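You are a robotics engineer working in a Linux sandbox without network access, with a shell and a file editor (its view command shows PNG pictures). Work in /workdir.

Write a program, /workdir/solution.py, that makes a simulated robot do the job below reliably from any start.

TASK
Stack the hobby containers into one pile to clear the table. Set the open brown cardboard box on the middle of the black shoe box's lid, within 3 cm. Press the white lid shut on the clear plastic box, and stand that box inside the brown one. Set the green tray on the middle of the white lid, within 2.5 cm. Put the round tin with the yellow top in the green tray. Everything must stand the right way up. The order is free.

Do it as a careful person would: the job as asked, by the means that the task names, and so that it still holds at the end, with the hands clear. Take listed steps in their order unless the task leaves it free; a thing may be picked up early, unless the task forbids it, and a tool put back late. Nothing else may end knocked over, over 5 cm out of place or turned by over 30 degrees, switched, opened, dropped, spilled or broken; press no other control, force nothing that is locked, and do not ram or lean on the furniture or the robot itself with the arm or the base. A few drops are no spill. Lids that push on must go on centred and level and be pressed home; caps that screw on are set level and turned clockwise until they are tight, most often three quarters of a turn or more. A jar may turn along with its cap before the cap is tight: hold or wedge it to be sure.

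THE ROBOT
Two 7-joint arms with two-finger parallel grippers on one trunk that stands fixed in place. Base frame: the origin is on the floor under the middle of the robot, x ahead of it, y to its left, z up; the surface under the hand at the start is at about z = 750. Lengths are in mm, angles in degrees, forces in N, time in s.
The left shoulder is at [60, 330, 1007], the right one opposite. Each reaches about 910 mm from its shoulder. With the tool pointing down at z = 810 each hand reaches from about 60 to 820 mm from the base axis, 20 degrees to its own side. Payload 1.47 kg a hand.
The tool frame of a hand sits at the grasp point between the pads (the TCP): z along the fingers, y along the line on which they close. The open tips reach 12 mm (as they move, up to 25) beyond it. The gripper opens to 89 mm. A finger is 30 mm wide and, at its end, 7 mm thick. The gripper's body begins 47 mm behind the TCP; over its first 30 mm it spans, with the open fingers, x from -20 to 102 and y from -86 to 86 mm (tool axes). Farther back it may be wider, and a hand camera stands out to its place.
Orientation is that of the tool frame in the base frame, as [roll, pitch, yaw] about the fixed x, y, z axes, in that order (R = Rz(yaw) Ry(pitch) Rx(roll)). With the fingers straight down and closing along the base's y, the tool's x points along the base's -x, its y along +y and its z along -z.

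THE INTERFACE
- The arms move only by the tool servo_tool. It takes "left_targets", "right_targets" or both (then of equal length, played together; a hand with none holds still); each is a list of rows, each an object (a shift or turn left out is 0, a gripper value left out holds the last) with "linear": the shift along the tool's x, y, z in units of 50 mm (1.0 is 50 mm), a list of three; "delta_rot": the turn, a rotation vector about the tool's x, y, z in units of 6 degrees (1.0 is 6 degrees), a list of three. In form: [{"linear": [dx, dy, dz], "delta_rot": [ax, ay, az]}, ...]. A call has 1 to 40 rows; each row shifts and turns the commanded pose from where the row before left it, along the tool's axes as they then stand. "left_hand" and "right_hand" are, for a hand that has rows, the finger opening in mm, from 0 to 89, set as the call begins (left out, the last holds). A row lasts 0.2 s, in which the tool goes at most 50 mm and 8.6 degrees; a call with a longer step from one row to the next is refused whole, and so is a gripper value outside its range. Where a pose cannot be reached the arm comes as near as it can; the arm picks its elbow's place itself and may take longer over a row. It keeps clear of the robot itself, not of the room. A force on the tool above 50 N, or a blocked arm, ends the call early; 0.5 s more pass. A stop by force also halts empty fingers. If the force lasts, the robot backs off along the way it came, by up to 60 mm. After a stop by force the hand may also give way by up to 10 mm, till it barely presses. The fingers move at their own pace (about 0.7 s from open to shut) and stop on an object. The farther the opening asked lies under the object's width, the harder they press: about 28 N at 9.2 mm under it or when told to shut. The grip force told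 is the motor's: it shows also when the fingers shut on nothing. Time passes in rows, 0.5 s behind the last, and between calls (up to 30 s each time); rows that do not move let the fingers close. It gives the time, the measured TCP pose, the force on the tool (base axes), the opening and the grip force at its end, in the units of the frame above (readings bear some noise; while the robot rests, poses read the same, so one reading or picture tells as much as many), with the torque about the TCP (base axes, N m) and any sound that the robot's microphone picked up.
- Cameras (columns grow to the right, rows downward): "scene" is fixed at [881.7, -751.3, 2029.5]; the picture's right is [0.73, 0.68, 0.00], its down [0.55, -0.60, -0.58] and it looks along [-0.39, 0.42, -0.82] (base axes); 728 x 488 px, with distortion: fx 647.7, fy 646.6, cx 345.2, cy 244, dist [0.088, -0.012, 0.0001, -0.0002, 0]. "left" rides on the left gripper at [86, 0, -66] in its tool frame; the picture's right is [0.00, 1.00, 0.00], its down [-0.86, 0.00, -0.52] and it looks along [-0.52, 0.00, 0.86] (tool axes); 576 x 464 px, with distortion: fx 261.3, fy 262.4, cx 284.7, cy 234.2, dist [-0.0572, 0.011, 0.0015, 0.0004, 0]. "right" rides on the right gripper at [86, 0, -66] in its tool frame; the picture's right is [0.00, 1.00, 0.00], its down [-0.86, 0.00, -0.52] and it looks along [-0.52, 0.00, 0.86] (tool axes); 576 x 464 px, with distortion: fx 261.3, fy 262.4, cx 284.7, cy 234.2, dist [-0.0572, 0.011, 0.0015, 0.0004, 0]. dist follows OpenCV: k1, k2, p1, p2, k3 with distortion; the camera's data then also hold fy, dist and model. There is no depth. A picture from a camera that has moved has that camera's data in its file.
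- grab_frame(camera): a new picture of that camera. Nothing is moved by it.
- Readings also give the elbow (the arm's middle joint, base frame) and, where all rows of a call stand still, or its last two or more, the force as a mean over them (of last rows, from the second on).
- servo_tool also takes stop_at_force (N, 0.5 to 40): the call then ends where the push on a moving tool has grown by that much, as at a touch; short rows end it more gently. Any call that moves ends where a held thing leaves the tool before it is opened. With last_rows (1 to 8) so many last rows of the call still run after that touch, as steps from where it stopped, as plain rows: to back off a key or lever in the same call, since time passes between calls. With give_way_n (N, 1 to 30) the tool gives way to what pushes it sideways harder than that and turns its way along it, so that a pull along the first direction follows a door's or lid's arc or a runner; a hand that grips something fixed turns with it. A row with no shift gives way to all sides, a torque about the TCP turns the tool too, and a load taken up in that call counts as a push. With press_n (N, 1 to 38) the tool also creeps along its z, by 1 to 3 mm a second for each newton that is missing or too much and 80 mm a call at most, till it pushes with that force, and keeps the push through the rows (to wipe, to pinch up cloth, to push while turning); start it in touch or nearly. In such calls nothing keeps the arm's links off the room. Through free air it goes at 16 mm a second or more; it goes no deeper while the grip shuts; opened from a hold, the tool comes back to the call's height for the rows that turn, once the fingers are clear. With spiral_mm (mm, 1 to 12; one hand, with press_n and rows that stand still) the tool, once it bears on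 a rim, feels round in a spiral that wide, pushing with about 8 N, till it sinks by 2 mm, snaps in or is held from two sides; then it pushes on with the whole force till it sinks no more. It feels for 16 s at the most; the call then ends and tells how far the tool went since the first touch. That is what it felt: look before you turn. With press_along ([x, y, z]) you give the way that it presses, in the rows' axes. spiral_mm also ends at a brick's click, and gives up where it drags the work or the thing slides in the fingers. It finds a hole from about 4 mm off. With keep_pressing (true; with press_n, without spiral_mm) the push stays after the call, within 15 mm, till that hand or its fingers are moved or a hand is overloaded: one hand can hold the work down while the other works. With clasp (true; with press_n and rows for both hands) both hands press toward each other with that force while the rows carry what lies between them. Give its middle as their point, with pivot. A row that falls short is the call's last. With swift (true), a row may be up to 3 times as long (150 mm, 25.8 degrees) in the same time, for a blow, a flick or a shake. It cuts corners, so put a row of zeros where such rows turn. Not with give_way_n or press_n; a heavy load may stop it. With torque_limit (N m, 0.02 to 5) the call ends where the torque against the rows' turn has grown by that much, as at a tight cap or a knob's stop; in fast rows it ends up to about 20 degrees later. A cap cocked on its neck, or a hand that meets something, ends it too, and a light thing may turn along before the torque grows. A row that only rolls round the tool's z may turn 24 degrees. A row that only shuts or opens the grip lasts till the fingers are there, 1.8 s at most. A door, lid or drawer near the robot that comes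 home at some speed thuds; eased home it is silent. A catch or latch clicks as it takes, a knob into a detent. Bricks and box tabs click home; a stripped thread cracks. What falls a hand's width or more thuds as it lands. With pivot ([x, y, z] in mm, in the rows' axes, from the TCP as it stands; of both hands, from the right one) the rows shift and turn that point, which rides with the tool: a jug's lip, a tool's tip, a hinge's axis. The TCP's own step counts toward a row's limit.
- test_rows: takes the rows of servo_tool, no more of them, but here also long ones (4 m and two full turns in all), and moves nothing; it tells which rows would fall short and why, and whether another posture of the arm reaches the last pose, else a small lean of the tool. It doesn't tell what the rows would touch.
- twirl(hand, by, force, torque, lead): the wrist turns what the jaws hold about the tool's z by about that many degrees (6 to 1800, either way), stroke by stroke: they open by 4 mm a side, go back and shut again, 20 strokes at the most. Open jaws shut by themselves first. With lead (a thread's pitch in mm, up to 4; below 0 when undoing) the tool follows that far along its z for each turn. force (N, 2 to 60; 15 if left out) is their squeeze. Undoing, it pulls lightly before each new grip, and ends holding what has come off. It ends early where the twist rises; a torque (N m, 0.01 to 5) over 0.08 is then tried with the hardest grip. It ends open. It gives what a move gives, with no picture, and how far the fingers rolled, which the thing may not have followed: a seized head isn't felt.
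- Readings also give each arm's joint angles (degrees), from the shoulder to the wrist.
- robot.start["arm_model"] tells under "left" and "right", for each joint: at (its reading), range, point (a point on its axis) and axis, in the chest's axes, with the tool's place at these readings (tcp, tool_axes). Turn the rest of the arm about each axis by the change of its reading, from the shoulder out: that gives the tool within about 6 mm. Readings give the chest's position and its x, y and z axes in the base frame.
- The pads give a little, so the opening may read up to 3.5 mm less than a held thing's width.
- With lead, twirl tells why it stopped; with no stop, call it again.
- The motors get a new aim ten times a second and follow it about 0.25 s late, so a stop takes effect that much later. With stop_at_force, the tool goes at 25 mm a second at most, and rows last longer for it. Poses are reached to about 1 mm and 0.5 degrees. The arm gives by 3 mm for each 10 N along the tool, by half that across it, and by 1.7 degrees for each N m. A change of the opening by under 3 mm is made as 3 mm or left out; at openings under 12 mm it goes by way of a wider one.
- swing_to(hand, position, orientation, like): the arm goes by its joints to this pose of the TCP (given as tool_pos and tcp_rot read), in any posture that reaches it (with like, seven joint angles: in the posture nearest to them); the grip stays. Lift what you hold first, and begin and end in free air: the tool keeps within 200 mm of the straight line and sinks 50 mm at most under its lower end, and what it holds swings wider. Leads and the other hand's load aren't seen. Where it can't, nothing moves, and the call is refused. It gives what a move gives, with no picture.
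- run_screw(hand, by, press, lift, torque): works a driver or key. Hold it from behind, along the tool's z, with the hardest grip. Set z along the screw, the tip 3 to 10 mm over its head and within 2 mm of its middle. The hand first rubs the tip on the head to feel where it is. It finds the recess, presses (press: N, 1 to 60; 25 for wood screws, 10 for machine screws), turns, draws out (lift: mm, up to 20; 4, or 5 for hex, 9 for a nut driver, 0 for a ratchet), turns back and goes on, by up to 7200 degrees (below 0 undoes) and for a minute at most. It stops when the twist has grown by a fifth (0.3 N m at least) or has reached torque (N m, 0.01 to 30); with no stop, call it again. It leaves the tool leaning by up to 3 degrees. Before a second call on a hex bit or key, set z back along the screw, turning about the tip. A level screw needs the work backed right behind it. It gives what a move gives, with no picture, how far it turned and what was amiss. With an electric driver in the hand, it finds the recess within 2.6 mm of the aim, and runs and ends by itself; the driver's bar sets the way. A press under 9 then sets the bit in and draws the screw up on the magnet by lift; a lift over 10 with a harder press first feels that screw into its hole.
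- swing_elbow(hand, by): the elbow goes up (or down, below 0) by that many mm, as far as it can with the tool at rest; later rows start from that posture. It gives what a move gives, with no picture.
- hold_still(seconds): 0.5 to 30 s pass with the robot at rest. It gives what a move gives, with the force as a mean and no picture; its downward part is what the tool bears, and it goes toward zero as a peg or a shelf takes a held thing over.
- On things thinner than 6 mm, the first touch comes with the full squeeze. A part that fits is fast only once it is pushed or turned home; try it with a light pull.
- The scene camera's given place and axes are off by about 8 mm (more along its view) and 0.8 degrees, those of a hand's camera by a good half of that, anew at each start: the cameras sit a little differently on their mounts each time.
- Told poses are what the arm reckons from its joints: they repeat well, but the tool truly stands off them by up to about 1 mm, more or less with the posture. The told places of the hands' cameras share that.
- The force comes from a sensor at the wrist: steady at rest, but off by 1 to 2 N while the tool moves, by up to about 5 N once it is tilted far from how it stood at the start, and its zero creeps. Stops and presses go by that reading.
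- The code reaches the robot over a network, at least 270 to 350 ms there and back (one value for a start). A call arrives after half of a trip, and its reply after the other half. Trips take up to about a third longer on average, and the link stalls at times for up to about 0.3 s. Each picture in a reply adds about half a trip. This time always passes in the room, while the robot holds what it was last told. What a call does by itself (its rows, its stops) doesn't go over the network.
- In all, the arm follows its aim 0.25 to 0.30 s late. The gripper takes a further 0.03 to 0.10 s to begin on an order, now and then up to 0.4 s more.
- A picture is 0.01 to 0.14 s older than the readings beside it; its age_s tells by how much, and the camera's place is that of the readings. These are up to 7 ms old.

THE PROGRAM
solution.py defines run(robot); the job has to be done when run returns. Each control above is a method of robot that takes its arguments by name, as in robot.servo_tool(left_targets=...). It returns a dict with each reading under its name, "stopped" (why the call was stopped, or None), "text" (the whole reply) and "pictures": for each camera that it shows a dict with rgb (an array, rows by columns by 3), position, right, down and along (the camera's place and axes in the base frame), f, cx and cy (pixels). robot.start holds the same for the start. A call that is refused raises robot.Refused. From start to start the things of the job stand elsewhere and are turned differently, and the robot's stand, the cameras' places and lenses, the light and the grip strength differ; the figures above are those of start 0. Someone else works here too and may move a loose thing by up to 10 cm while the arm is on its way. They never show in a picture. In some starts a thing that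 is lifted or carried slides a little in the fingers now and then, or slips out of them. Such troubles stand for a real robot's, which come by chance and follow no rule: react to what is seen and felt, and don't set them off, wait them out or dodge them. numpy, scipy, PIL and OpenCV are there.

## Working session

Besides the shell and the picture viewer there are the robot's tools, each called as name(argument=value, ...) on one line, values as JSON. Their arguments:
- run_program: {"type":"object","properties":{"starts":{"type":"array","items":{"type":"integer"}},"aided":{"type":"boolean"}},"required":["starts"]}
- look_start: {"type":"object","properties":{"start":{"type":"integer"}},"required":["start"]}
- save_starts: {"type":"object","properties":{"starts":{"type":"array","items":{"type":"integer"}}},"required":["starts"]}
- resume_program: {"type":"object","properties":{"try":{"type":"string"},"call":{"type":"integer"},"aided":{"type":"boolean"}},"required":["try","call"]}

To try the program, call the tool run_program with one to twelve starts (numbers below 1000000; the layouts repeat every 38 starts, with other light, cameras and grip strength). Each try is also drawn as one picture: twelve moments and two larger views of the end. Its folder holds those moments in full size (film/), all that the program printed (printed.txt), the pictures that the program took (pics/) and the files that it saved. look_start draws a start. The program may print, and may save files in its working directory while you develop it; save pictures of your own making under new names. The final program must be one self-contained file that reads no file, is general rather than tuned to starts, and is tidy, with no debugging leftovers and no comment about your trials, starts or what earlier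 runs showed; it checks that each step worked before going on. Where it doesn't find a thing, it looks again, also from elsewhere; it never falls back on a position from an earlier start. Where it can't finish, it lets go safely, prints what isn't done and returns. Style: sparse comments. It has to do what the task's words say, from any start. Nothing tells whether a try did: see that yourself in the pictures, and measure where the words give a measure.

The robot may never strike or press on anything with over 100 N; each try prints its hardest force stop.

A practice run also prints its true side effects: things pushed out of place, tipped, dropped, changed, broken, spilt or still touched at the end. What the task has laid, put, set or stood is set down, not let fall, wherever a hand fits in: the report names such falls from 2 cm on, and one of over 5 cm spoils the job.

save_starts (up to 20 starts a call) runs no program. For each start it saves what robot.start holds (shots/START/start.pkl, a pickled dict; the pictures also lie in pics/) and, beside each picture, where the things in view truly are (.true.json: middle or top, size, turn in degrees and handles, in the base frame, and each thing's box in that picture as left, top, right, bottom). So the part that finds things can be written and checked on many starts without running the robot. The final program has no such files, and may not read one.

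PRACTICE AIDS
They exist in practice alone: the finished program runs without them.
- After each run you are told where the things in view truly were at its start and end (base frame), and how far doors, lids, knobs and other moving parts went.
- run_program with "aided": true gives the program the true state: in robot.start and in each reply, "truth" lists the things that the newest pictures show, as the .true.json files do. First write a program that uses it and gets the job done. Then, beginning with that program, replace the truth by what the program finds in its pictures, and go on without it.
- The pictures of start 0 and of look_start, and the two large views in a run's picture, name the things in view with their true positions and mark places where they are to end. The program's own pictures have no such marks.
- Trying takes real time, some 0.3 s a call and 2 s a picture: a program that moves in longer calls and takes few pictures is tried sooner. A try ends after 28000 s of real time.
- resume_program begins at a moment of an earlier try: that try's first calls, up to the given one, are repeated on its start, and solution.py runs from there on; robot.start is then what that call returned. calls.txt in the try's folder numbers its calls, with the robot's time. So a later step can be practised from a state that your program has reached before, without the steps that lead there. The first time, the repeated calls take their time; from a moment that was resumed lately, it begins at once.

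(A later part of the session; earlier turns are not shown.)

View /workdir/runs/024_start11/film.png

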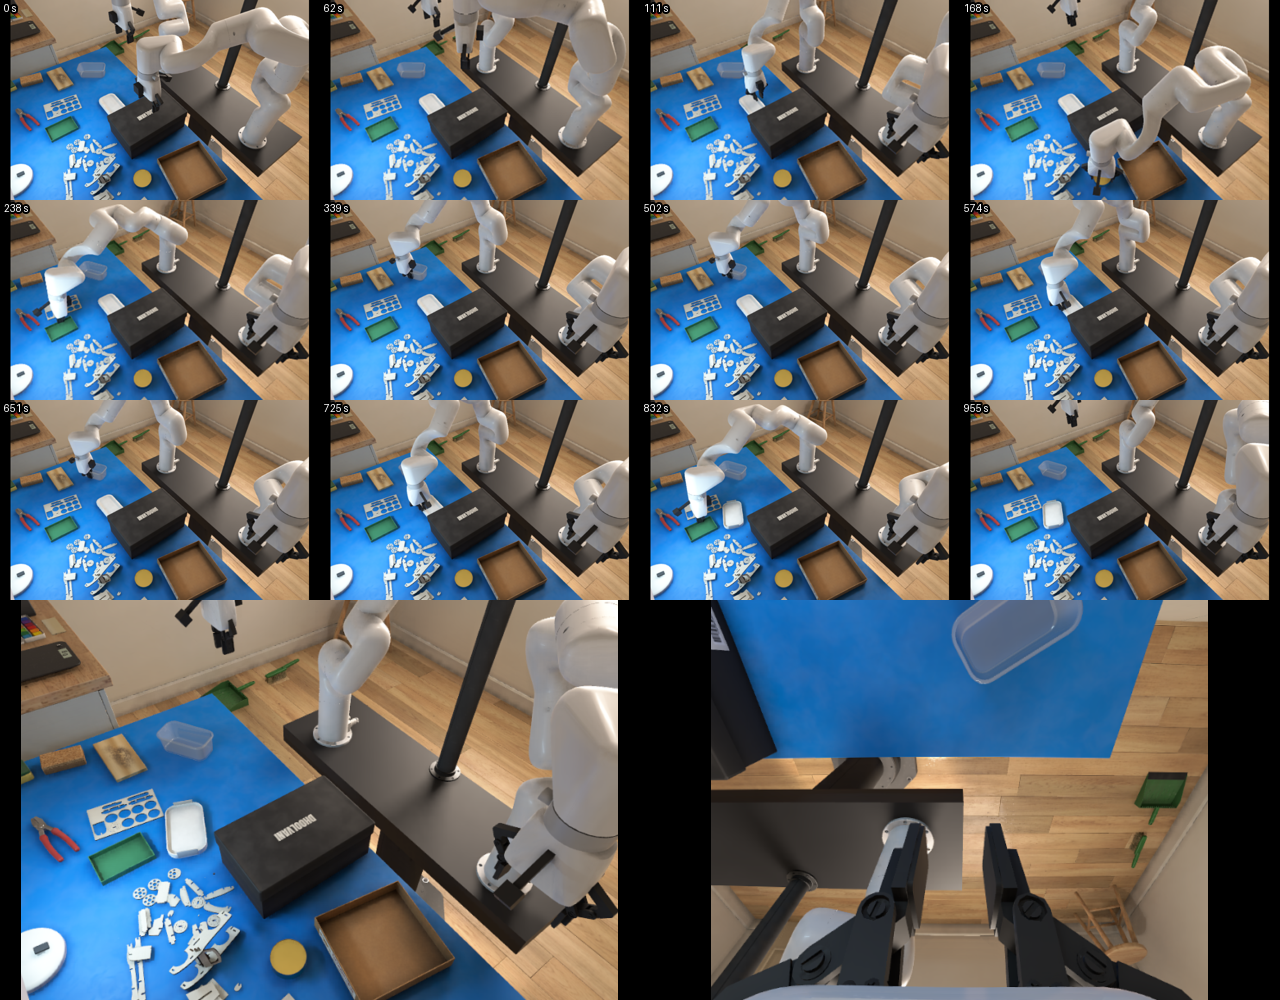

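```bash
cd /workdir && cat src/a_base.py src/b_vision.py
```

```text
"""Stacks the hobby containers on the shoe box.

Things are found by fitting their outlines to the hand cameras' pictures, and are set down by touch.
Lengths are in mm, angles in degrees. A thing's frame sits at the middle of its underside.
"""
from dataclasses import dataclass
from itertools import product
from typing import Callable

import cv2
import numpy as np
from scipy.spatial.transform import Rotation

TABLE = 750.0
SAFE_Z = 1030.0
STRETCH = 635.0
UP = np.array([0.0, 0.0, 1.0])
STILL = [{'linear': [0, 0, 0]}]


class Unfinished(Exception):
    """The job cannot be taken further."""


class Setback(Exception):
    """A step went wrong and may be tried again."""


# ---------------------------------------------------------------- geometry

def rot(axes, degrees):
    return Rotation.from_euler(axes, degrees, degrees=True).as_matrix()


def wrap(angle, period=360):
    return (angle + period / 2) % period - period / 2


def unit(angle):
    return np.array([np.cos(np.radians(angle)), np.sin(np.radians(angle)), 0.0])


def bearing(v):
    return np.degrees(np.arctan2(v[1], v[0]))


def down(way, tilt=0):
    """Fingers down, with the camera on the side of the heading `way` and the tips tilted to that side."""
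    return rot('z', way) @ rot('y', -tilt) @ np.diag([1.0, -1.0, -1.0])


def heading(R):
    return bearing(R[:, 1]) + 90


def fingertip(opening):
    return np.interp(opening, [0, 15, 25, 40, 60, 89], [24.4, 25.1, 25.2, 24.2, 21.0, 12.2])


def ring(z, length, width, radius):
    """Points round a level rectangle with rounded corners."""
    points = []
    for k, (sx, sy) in enumerate(((1, 1), (-1, 1), (-1, -1), (1, -1))):
        corner = np.array([sx * (length / 2 - radius), sy * (width / 2 - radius), z])
        points += [corner + radius * unit(90 * k + a) for a in np.linspace(0, 90, 7 if radius else 1)]
    return np.array(points)


class Pose:
    def __init__(self, p=(0, 0, 0), R=np.eye(3)):
        self.p, self.R = np.array(p, float), R

    def __matmul__(self, other):
        if isinstance(other, Pose):
            return Pose(self @ other.p, self.R @ other.R)
        return self.p + np.asarray(other, float) @ self.R.T

    def __add__(self, shift):
        return Pose(self.p + shift, self.R)

    def inverse(self):
        return Pose(-self.p @ self.R, self.R.T)

    def back(self, distance):
        return self + -distance * self.R[:, 2]

    def at_height(self, z):
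        return self + (z - self.p[2]) * UP

    def varied(self, change):
        return Pose(self.p + change[:3], Rotation.from_rotvec(change[3:], degrees=True).as_matrix() @ self.R)

    def turned(self, angle):
        return Pose(self.p, self.R @ rot('z', angle))

    def level(self, z):
        return Pose([*self.p[:2], z], rot('z', self.yaw))

    def apart(self, other):
        return np.linalg.norm((self.p - other.p)[:2])

    def angle_to(self, other):
        return np.degrees(Rotation.from_matrix(self.R.T @ other.R).magnitude())

    @property
    def yaw(self):
        return bearing(self.R[:, 0])

    @property
    def tilt(self):
        return np.degrees(np.arccos(min(self.R[2, 2], 1.0)))


# ---------------------------------------------------------------- the things

def share(rgb, weights):
    return rgb @ np.float32(weights) / (rgb.sum(-1) + 40)


def paleness(rgb):
    return rgb.min(-1) / 200


def greyness(rgb):
    return rgb.min(-1) / (rgb.max(-1) + 1)


def bare_table(rgb):
    return share(rgb, (1, 0, -1)) < -0.12


@dataclass(eq=False)
class Thing:
    name: str
    rings: tuple            # (z, length, width, corner radius), the widest near the top first
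    height: float
    tone: Callable          # grows from the surroundings into the thing
    colour: Callable        # true for its pixels
    clear: bool = False     # then that holds on the blue table only
    flat: bool = True       # lies level when left to itself
    floor: float = 0.0      # height at which it bears the next thing
    grasps: tuple = ()      # (tool pose in the thing's frame, cost)
    opening: float = 0.0    # of the fingers: coming, squeezing, leaving
    squeeze: float = 0.0
    release: float = 0.0
    gauge: tuple = ()       # range of the opening when it is held
    pose: Pose = None
    view: object = None

    def __post_init__(self):
        self.hull = np.vstack([ring(*r) for r in self.rings])
        self.half = np.array(self.rings[0][1:3]) / 2
        self.round = self.half[0] == self.half[1]
        self.sight = max(160, 1.7 * np.linalg.norm(self.half))

    def renew(self, pose, view):
        """Takes the new pose, in that of its like-looking turns which is nearest to the old one."""
        turn = wrap(pose.yaw - self.pose.yaw) if self.pose else 0
        self.pose, self.view = pose.turned(-turn if self.round else -180 * round(turn / 180)), view


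def pinch(tips, way, tilt=0, beyond=24.5):
    """Tool pose whose fingertips end at `tips`, or with their lower corner at that height."""
    return Pose(np.add(tips, 15 * np.sin(np.radians(tilt)) * UP), down(way, tilt)).back(beyond)


def make_things():
    sides, ends = (1, -1), (0, 180)
    shoe = Thing('black shoe box', ((120, 317, 199, 2), (84, 317, 199, 2), (0, 311, 191, 2)), 120,
                 lambda c: c[..., 2] / -300, lambda c: c.max(-1) < 125, floor=120)
    box = Thing('brown box', ((36, 200.8, 215.4, 0), (0, 200.8, 215.4, 0)), 36,
                lambda c: share(c, (1, 0, -1)), lambda c: share(c, (1, 0, -1)) > 0.08, floor=1.5,
                grasps=[(pinch(rot('z', 90 * k) @ [(98, 105.5)[k % 2], 20 * s, 11.5], 90 * (k + s)), 0)
                        for k, s in product(range(4), sides)],
                opening=40, release=30, gauge=(0.8, 6))
    # The clear box's wall leans outward, and only a deep pinch along it carries the box level.
    tub = Thing('clear box', ((59.5, 162.4, 90.3, 25.5), (61, 161.4, 89.3, 25.5), (0, 140, 68, 15.5)), 61,
                paleness, lambda c: (greyness(c) > 0.35) & (share(c, (1, 0, -1)) < -0.04), clear=True, floor=60.5,
                grasps=[(Pose([0, s * 37.2, 34], rot('x', -6 * s) @ down(h)), 0) for s, h in product(sides, ends)],
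                opening=34, release=30, gauge=(1.2, 7))
    lid = Thing('white lid', ((15.5, 170.2, 98.2, 30), (17, 165.2, 93.2, 27.5), (0.5, 170.2, 98.2, 30)), 17,
                paleness, lambda c: (greyness(c) > 0.78) & (c.min(-1) > 115), flat=False, floor=17,
                grasps=[(pinch([0, s * 42.5, 13.5], h), 0) for s, h in product(sides, ends)],
                opening=26, release=20, gauge=(10, 15))
    tray = Thing('green tray', ((16, 129, 89.2, 0), (0, 129, 89.2, 0)), 16,
                 lambda c: share(c, (-1, 2, -1)), lambda c: share(c, (-1, 2, -1)) > 0.1, floor=1.5,
                 grasps=[(pinch(unit(h) * -t + [0, s * 43.5, 4.5], h, t), 6 * t)
                         for s, h, t in product(sides, ends, (0, 12, 22, 32, 40))],
                 opening=26, release=20, gauge=(0.8, 6))
    tin = Thing('round tin', ((23.7, 75.8, 75.8, 37.9),), 24,
                lambda c: share(c, (0.6, 0.6, -1.2)), lambda c: share(c, (0.5, 0.5, -1)) > 0.12,
                grasps=[(pinch(3.5 * UP, h, t, 17), 6 * t) for h, t in product(range(0, 360, 15), (0, 12, 22))],
                opening=89, squeeze=60, release=86, gauge=(71, 78))
    return shoe, box, tub, lid, tray, tin


# ---------------------------------------------------------------- seeing

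MOUNT_SLACK = (5, 5, 8, 0.5, 0.5, 0.5)
FLAT = (30, 30, 1e-3, 1e-3, 1e-3, 10)
LEVEL = (30, 30, 8, 1e-3, 1e-3, 10)
LOOSE = (30, 30, 8, 5, 5, 10)
GRASPED = (4, 3, 3, 2, 2, 1)
SLID = (3, 0.5, 4, 3, 4, 0.5)


def sample(image, uv, how=cv2.INTER_LINEAR):
    return cv2.remap(image, uv.astype(np.float32), None, how)


class View:
    """One picture of a hand camera. `mount` is that camera's offset from its told place."""

    def __init__(self, picture, mount, tool, opening):
        self.picture, self.mount = picture, mount
        self.rgb = cv2.GaussianBlur(picture['rgb'].astype(np.float32), (0, 0), 0.7)
        self.told = Pose(picture['position'], np.stack([picture[k] for k in ('right', 'down', 'along')], 1))
        self.tones = {}
        self.free = np.zeros(self.rgb.shape[:2], np.uint8)
        self.free[4:-30, 4:-4] = 1
        y, z = opening / 2, fingertip(opening)
        finger = ((y - 4, z + 4), (y + 12, z + 4), (y - 4, z - 60), (y + 20, z - 60))
        knuckle = ((y, z - 42), (y + 26, z - 42), (0, z - 80), (max(y + 26, 55), z - 80))
        for side, part in product((1, -1), (finger, knuckle)):
            self.hide(tool @ [(x, side * a, b) for x in (-18, 19) for a, b in part])

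    def hide(self, points, margin=0):
        outline = cv2.convexHull(self.project(points).astype(np.int32))
        cv2.fillConvexPoly(self.free, outline, 0)
        if margin:
            cv2.polylines(self.free, [outline], True, 0, 2 * margin)

    def rays(self, points, mount=None):
        """Undistorted image coordinates and depths."""
        camera = self.told @ Pose().varied(self.mount if mount is None else mount)
        local = (points - camera.p) @ camera.R
        depth = np.maximum(local[..., 2], 5)
        return np.clip(local[..., :2] / depth[..., None], -3, 3), depth

    def project(self, points, mount=None):
        x, y = np.moveaxis(self.rays(points, mount)[0], -1, 0)
        lens, r = self.picture, x * x + y * y
        k1, k2, p1, p2, k3 = lens['dist']
        gain = 1 + r * (k1 + r * (k2 + r * k3))
        return np.stack([(x * gain + 2 * p1 * x * y + p2 * (r + 2 * x * x)) * lens['f'] + lens['cx'],
                         (y * gain + 2 * p2 * x * y + p1 * (r + 2 * y * y)) * lens['fy'] + lens['cy']], -1)

    def tone(self, thing):
        if thing not in self.tones:
            self.tones[thing] = thing.tone(self.rgb).astype(np.float32)
        return self.tones[thing]

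    def colours(self, points):
        """The pixels at those of the points that are in sight."""
        uv = self.project(points)[None]
        return sample(self.rgb, uv)[sample(self.free, uv, cv2.INTER_NEAREST) > 0]

    def edges(self, thing, pose, reach, mount=None):
        """Searches across the thing's expected outline, `reach` pixels each way, for its edge.

        Gives the outline's points that are in sight (in the thing's frame), where their edges are seen,
        the normals (scaled down for near points) and whether the edge is distinct.
        """
        corners = cv2.convexHull(self.rays(pose @ thing.hull, mount)[0].astype(np.float32), returnPoints=False)
        loop = thing.hull[np.append(corners, corners[0])]
        length = np.r_[0, np.cumsum(np.linalg.norm(np.diff(loop, axis=0), axis=1))]
        stations = (np.arange(160) + 0.5) / 160 * length[-1]
        points, ahead = (np.stack([np.interp(stations + d, length, c) for c in loop.T], 1) for d in (0, 0.3))
        uv = self.project(pose @ points, mount)
        along = self.project(pose @ ahead, mount) - uv
        along /= np.linalg.norm(along, axis=1, keepdims=True) + 1e-9
        scale = np.maximum(1, 200 / self.rays(pose @ points, mount)[1])[:, None]
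        across = along[:, ::-1] * [1, -1] * scale
        steps = np.arange(-reach - 3, reach + 3.1, 0.5)
        lines = uv[:, None] + steps[:, None] * across[:, None]
        seen = sample(self.free, lines[:, ::3], cv2.INTER_NEAREST).all(1)
        profile = np.mean([sample(self.tone(thing), lines + d * along[:, None]) for d in (-1.2, 0, 1.2)], 0)
        drop, steps = profile[:, :-6] - profile[:, 6:], steps[3:-3]
        row = np.arange(len(drop))
        best = np.argmax((drop * np.exp(-0.6 * (steps / reach) ** 2))[:, 2:-2], 1) + 2
        best += (drop[row, best + 1] > drop[row, best]).astype(int) - (drop[row, best - 1] > drop[row, best])
        a, b, c = (drop[row, best + k] for k in (-1, 0, 1))
        offset = steps[best] + 0.5 * np.clip((a - c) / np.minimum(2 * (a - 2 * b + c), -1e-6), -0.5, 0.5)
        return points[seen], (uv + offset[:, None] * across)[seen], (across / scale ** 2)[seen], b[seen] > 0.04

    def misfit(self, pose, edges, mount=None):
        points, uv, normals, _ = edges
        return ((self.project(pose @ points, mount) - uv) * normals).sum(1)

    def match(self, thing, pose):
        """How well the picture bears out the pose, from 0 to 1. It must be pinned along both axes."""
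        edges = self.edges(thing, pose, 4)
        points, distinct = edges[0], edges[3]
        if len(points) < 20:
            return 0.0
        hits = distinct & (abs(self.misfit(pose, edges)) < 1.5)
        beyond = abs(points[:, :2]) - thing.half
        for axis in (0, 1):
            sides = [(beyond.argmax(1) == axis) & (points[:, axis] * s > 0) for s in (1, -1)]
            if max(hits[side].sum() / (side.sum() + 2) for side in sides) < 0.45:
                return 0.0
        return hits.mean() * min(1.0, 0.7 + len(points) / 400)

    def plausible(self, thing, pose):
        """Whether the colours fit, inside the outline and, on the table, around it."""
        grid = [(x * thing.half[0], y * thing.half[1], thing.height)
                for x, y in product(np.linspace(-0.7, 0.7, 9), repeat=2)]
        inside = self.colours(pose @ grid)
        coloured = len(inside) < 8 or thing.colour(inside).mean() > (0.3 if thing.clear else 0.65)
        if pose.p[2] > TABLE + 50:
            return coloured or thing.clear
        around = self.colours(pose @ ring(thing.height, *(2 * thing.half + 40), thing.half.min()))
        return coloured and bare_table(around).sum() > 0.35 * len(around)

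    def candidates(self, thing, area, count=4, cell=4.0):
        """Likely level poses in an area (middle, half sizes), by a template search in the view from above."""
        (x, y, z), (dx, dy) = area
        xs, ys = np.arange(x - dx, x + dx, cell), np.arange(y - dy, y + dy, cell)
        grid = np.dstack([*np.meshgrid(xs, ys), np.full((len(ys), len(xs)), z + thing.height)])
        uv = self.project(grid)
        free = cv2.erode(sample(self.free, uv, cv2.INTER_NEAREST), np.ones((3, 3), np.uint8))
        free &= (self.rays(grid)[1] > 20) & (np.linalg.norm(grid - self.told.p, axis=2) < 800)
        tone = cv2.GaussianBlur(sample(self.tone(thing), uv), (0, 0), 0.8)
        gy, gx = np.gradient(tone)
        weight = free / np.maximum(np.hypot(gx, gy), 0.04)
        inflow = -np.gradient(gx * weight, axis=1) - np.gradient(gy * weight, axis=0)
        outline = ring(*thing.rings[0])[:, :2].astype(np.float32) / cell
        field = (inflow / cv2.arcLength(outline, True)
                 + 0.5 * free * thing.colour(sample(self.rgb, uv)) / cv2.contourArea(outline)).astype(np.float32)
        middle = int(np.linalg.norm(thing.half) / cell) + 2
        yaws = [0] if thing.round else range(0, 180, 5)
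        scores = []
        for yaw in yaws:
            template = np.zeros((2 * middle + 1,) * 2, np.uint8)
            corners = (outline @ rot('z', yaw)[:2, :2].T + middle) * 16
            cv2.fillConvexPoly(template, corners.round().astype(np.int32), 255, cv2.LINE_AA, 4)
            scores.append(cv2.filter2D(field, -1, template / np.float32(255), borderType=cv2.BORDER_CONSTANT))
        best, turn = np.max(scores, 0), np.argmax(scores, 0)
        for _ in range(count):
            j, i = np.unravel_index(best.argmax(), best.shape)
            if best[j, i] < 0.35:
                break
            pose = Pose([xs[i], ys[j], z], rot('z', yaws[turn[j, i]]))
            yield pose
            if not thing.round and thing.half.min() > 0.8 * thing.half.max():
                yield pose.turned(90)
            cv2.circle(best, (int(i), int(j)), 7, 0, -1)


def fit(thing, guess, views, slack, frame=None, start=0, calibrate=False):
    """The pose near `guess` that fits the outlines in the views; with `calibrate`, also the camera's mount.

    `slack` is the expected shift along, and turn about, the axes of `frame`.
    """
    mount = views[0].mount
    frame = frame or Pose(guess.p)
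    spread = np.array([*slack, *(MOUNT_SLACK if calibrate else ())], float)
    x = np.zeros(len(spread)) + start

    def unpack(x):
        return frame @ Pose().varied(x[:6]) @ frame.inverse() @ guess, (x[6:] if calibrate else mount)

    for reach in (14, 10, 6, 4, 3):
        edges = [view.edges(thing, unpack(x)[0], reach, unpack(x)[1]) for view in views]
        distinct = np.concatenate([e[3] for e in edges])
        if distinct.sum() < 12:
            break

        def misfit(x):
            pose, offset = unpack(x)
            return np.concatenate([view.misfit(pose, e, offset) for view, e in zip(views, edges)])[distinct]

        error = misfit(x)
        slopes = np.stack([(misfit(x + d) - error) / 0.01 for d in 0.01 * np.eye(len(x))], 1)
        step = np.zeros(len(x))
        for scale in np.geomspace(reach / 2, reach / 7, 6):
            weight = 0.45 / (1 + ((error + slopes @ step) / scale) ** 2)
            step = -np.linalg.solve(slopes.T * weight @ slopes + np.diag(spread ** -2),
                                    slopes.T @ (weight * error) + x / spread ** 2)
        x += step
    return unpack(x) if calibrate else unpack(x)[0]


def track(view, thing, guess, tool, slack):
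    """The pose of a held thing, or None. A large slide is believed only if it fits clearly better."""
    score, best = 0.35, None
    for start in (np.zeros(6), *(9 * s * np.eye(6)[axis] for axis, s in product((2, 3, 4), (1, -1)))):
        pose = fit(thing, guess, [view], slack, tool, start)
        match = view.match(thing, pose)
        if match > score + 0.15:
            score, best = match, pose
        if score > 0.7:
            break
    return best


def follow(view, thing):
    """The pose of a thing that stands level in the pile, or None."""
    pose = fit(thing, thing.pose, [view], FLAT)
    if view.match(thing, pose) > 0.5:
        return pose
    for start in view.candidates(thing, (thing.pose.p, (280, 280))):
        pose = fit(thing, start, [view], FLAT)
        if view.match(thing, pose) > 0.75 and view.plausible(thing, pose):
            return pose
    return None


def locate(view, thing, areas, guess=None, least=0.55):
    """The pose of a thing at rest in one of the areas, or None. It is level unless the picture says otherwise."""
    def judge(pose):
        pose = fit(thing, pose, [view], LOOSE)
        return view.plausible(thing, pose) * (view.match(thing, pose) - 0.012 * max(0, pose.tilt - 4)), pose

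    score, pose = judge(guess) if guess else (0, None)
    if score < 0.85:
        others = [judge(fit(thing, start, [view], LEVEL)) for area in areas for start in view.candidates(thing, area)]
        score, pose = max([(score, pose)] + others, key=lambda found: found[0])
    if score < least:
        return None
    z = min((middle[2] for middle, _ in areas), key=lambda z: abs(z - pose.p[2]))
    if thing.flat and abs(z - pose.p[2]) < 9:
        level = fit(thing, pose.level(z), [view], FLAT)
        if view.match(thing, level) > (0.5 if pose.tilt < 5 else score - 0.12):
            return level
    return pose
```

```bash
cd /workdir && cat src/c_arm.py
```

```text
# ---------------------------------------------------------------- moving

class Arm:
    """One arm with its camera."""

    def __init__(self, robot, side):
        self.robot, self.side = robot, side
        self.sign = 1 if side == 'left' else -1
        self.shoulder = np.add(robot.start['chest position'], robot.start['arm_model'][side]['point'][0])
        self.rest = Pose([340, self.sign * 450, 1100], down(0))
        self.mount = np.zeros(6)
        self.load = self.held = None
        self.read(robot.start)

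    def read(self, reply):
        self.tool = Pose(reply[self.side + '_tool_pos'], rot('xyz', reply[self.side + '_tcp_rot']))
        self.opening = reply[self.side + '_gripper_width']
        self.told = reply.get('text') or ''

    def look(self):
        picture = self.robot.grab_frame(camera=self.side)['pictures'][self.side]
        return View(picture, self.mount, self.tool, self.opening)

    def azimuth(self, pose):
        return bearing(pose.p - self.shoulder)

    def radius(self, pose):
        return np.linalg.norm((pose.p - self.shoulder)[:2])

    def twist(self, pose):
        return wrap(heading(pose.R) - self.azimuth(pose))

    def stretch(self, pose):
        """Distance from the shoulder to the nearest place that the wrist's first joint can take."""
        wrist = pose.back(247).p - self.shoulder
        along = wrist @ pose.R[:, 2]
        return np.hypot(np.linalg.norm(wrist - along * pose.R[:, 2]) - 76, along)

    def effort(self, pose):
        twist, radius = abs(self.twist(pose)), self.radius(pose)
        return (0.3 * twist + 10 * max(0, twist - 145) + 0.2 * radius + 2 * max(0, 300 - radius)
                + 10 * max(0, self.stretch(pose + 30 * UP) - STRETCH + 5))

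    def reachable(self, pose):
        """The pose, shifted toward or away from the shoulder as far as reach demands."""
        outward = unit(self.azimuth(pose))
        pose = pose + outward * max(0, 260 - self.radius(pose))
        while self.stretch(pose) > STRETCH and self.radius(pose) > 300:
            pose = pose + -4 * outward
        return pose

    def rows(self, start, end, step):
        """A straight move whose turn goes the way round that keeps the wrist within its range."""
        a, b = (self.azimuth(pose) + self.twist(pose) for pose in (start, end))
        first = rot('z', -a) @ start.R
        lean = Rotation.from_matrix(first.T @ rot('z', -b) @ end.R).as_rotvec()
        turn = abs(b - a) + np.degrees(np.linalg.norm(lean))
        count = int(np.ceil(max(1, np.linalg.norm(end.p - start.p) / step, turn / 8.4)))
        rows, R = [], start.R
        for t in np.arange(1, count + 1) / count:
            then = rot('z', a + t * (b - a)) @ first @ Rotation.from_rotvec(t * lean).as_matrix()
            rows.append({'linear': ((end.p - start.p) @ R / count / 50).tolist(),
                         'delta_rot': (Rotation.from_matrix(R.T @ then).as_rotvec(degrees=True) / 6).tolist()})
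            R = then
        return rows

    def servo(self, rows, opening=None, **options):
        """Plays the rows and gives the reason if they were stopped. Notices a lost load."""
        if opening is not None:
            options[self.side + '_hand'] = float(opening)
        stop = ''
        for i in range(0, len(rows), 40):
            reply = self.robot.servo_tool(**{self.side + '_targets': rows[i:i + 40]}, **options)
            self.read(reply)
            stop = reply['stopped'] or ''
            if stop:
                break
        if self.load and ('left the tool' in stop or self.opening < self.load.gauge[0]):
            thing, self.load = self.load, None
            thing.pose = (self.tool @ self.held).level(TABLE + 100)
            raise Setback(f'the {thing.name} slipped out')
        return stop

    def at(self, pose, within):
        return np.linalg.norm(self.tool.p - pose.p) < within and self.tool.angle_to(pose) < within / 2

    def move(self, *poses, step=45, opening=None):
        rows = [row for start, end in zip((self.tool, *poses), poses) for row in self.rows(start, end, step)]
        stop = self.servo(rows + STILL, opening)
        if not stop and not self.at(poses[-1], 3):
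            stop = self.servo(self.rows(self.tool, poses[-1], 15) + STILL)
        if stop or not self.at(poses[-1], 6):
            raise Setback(f'the {self.side} arm did not get through')

    def feel(self, pose, force, step=2):
        """Goes slowly toward the pose; true if something was touched on the way."""
        return bool(self.servo(self.rows(self.tool, pose, step), stop_at_force=force))

    def press(self, force):
        """Presses along the fingers; true if something snaps."""
        self.servo(STILL * 8, press_n=force)
        return 'snap' in self.told

    def ease_off(self):
        self.servo(self.rows(self.tool, self.tool.back(30), 6) + STILL)

    def grip(self, opening):
        self.servo(STILL * 3, opening)

    def travel(self, pose, opening=None):
        """Goes to a pose in free air, passing above everything on the table."""
        start, end = self.tool, self.reachable(pose)
        z = max(SAFE_Z, min(start.p[2], end.p[2]))
        over = [self.reachable(p.at_height(z)) for p in (start, end) if p.p[2] < z and start.apart(end) > 30]
        self.move(*over, end, opening=opening)

    @property
    def parked(self):
        return self.at(self.rest, 8)

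    def park(self):
        if not self.parked:
            self.travel(self.rest)

    def unfold(self):
        """Swings to the resting place in a posture from which the whole table can be worked."""
        try:
            self.read(self.robot.swing_to(hand=self.side, position=self.rest.p.tolist(), orientation=[180, 0, 0],
                                          like=[0, -20, 0, 110, 0, 90, 0]))
        except self.robot.Refused:
            return False
        return self.parked

    def viewpoint(self, thing, turn=0, farther=0):
        """A pose from which the camera has the whole thing in sight."""
        top = thing.pose + thing.height * UP
        tilt = np.clip((self.radius(top) - 600) / 6, 0, 35)
        R = down(self.azimuth(top), tilt) @ rot('z', -turn)
        return Pose(top.p, R).back(thing.sight + farther)

    def lookouts(self):
        """Poses that between them show this arm's part of the table."""
        return [Pose([x, self.sign * y, z], down(self.sign * way, tilt)) for x, y, z, way, tilt in (
            (480, 480, 1200, 90, 0), (560, 250, 1180, 0, 25), (400, 450, 1180, 0, 0),
            (470, 150, 1180, -45, 0), (600, 480, 1150, 10, 25), (640, 150, 1130, -20, 30))]
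```

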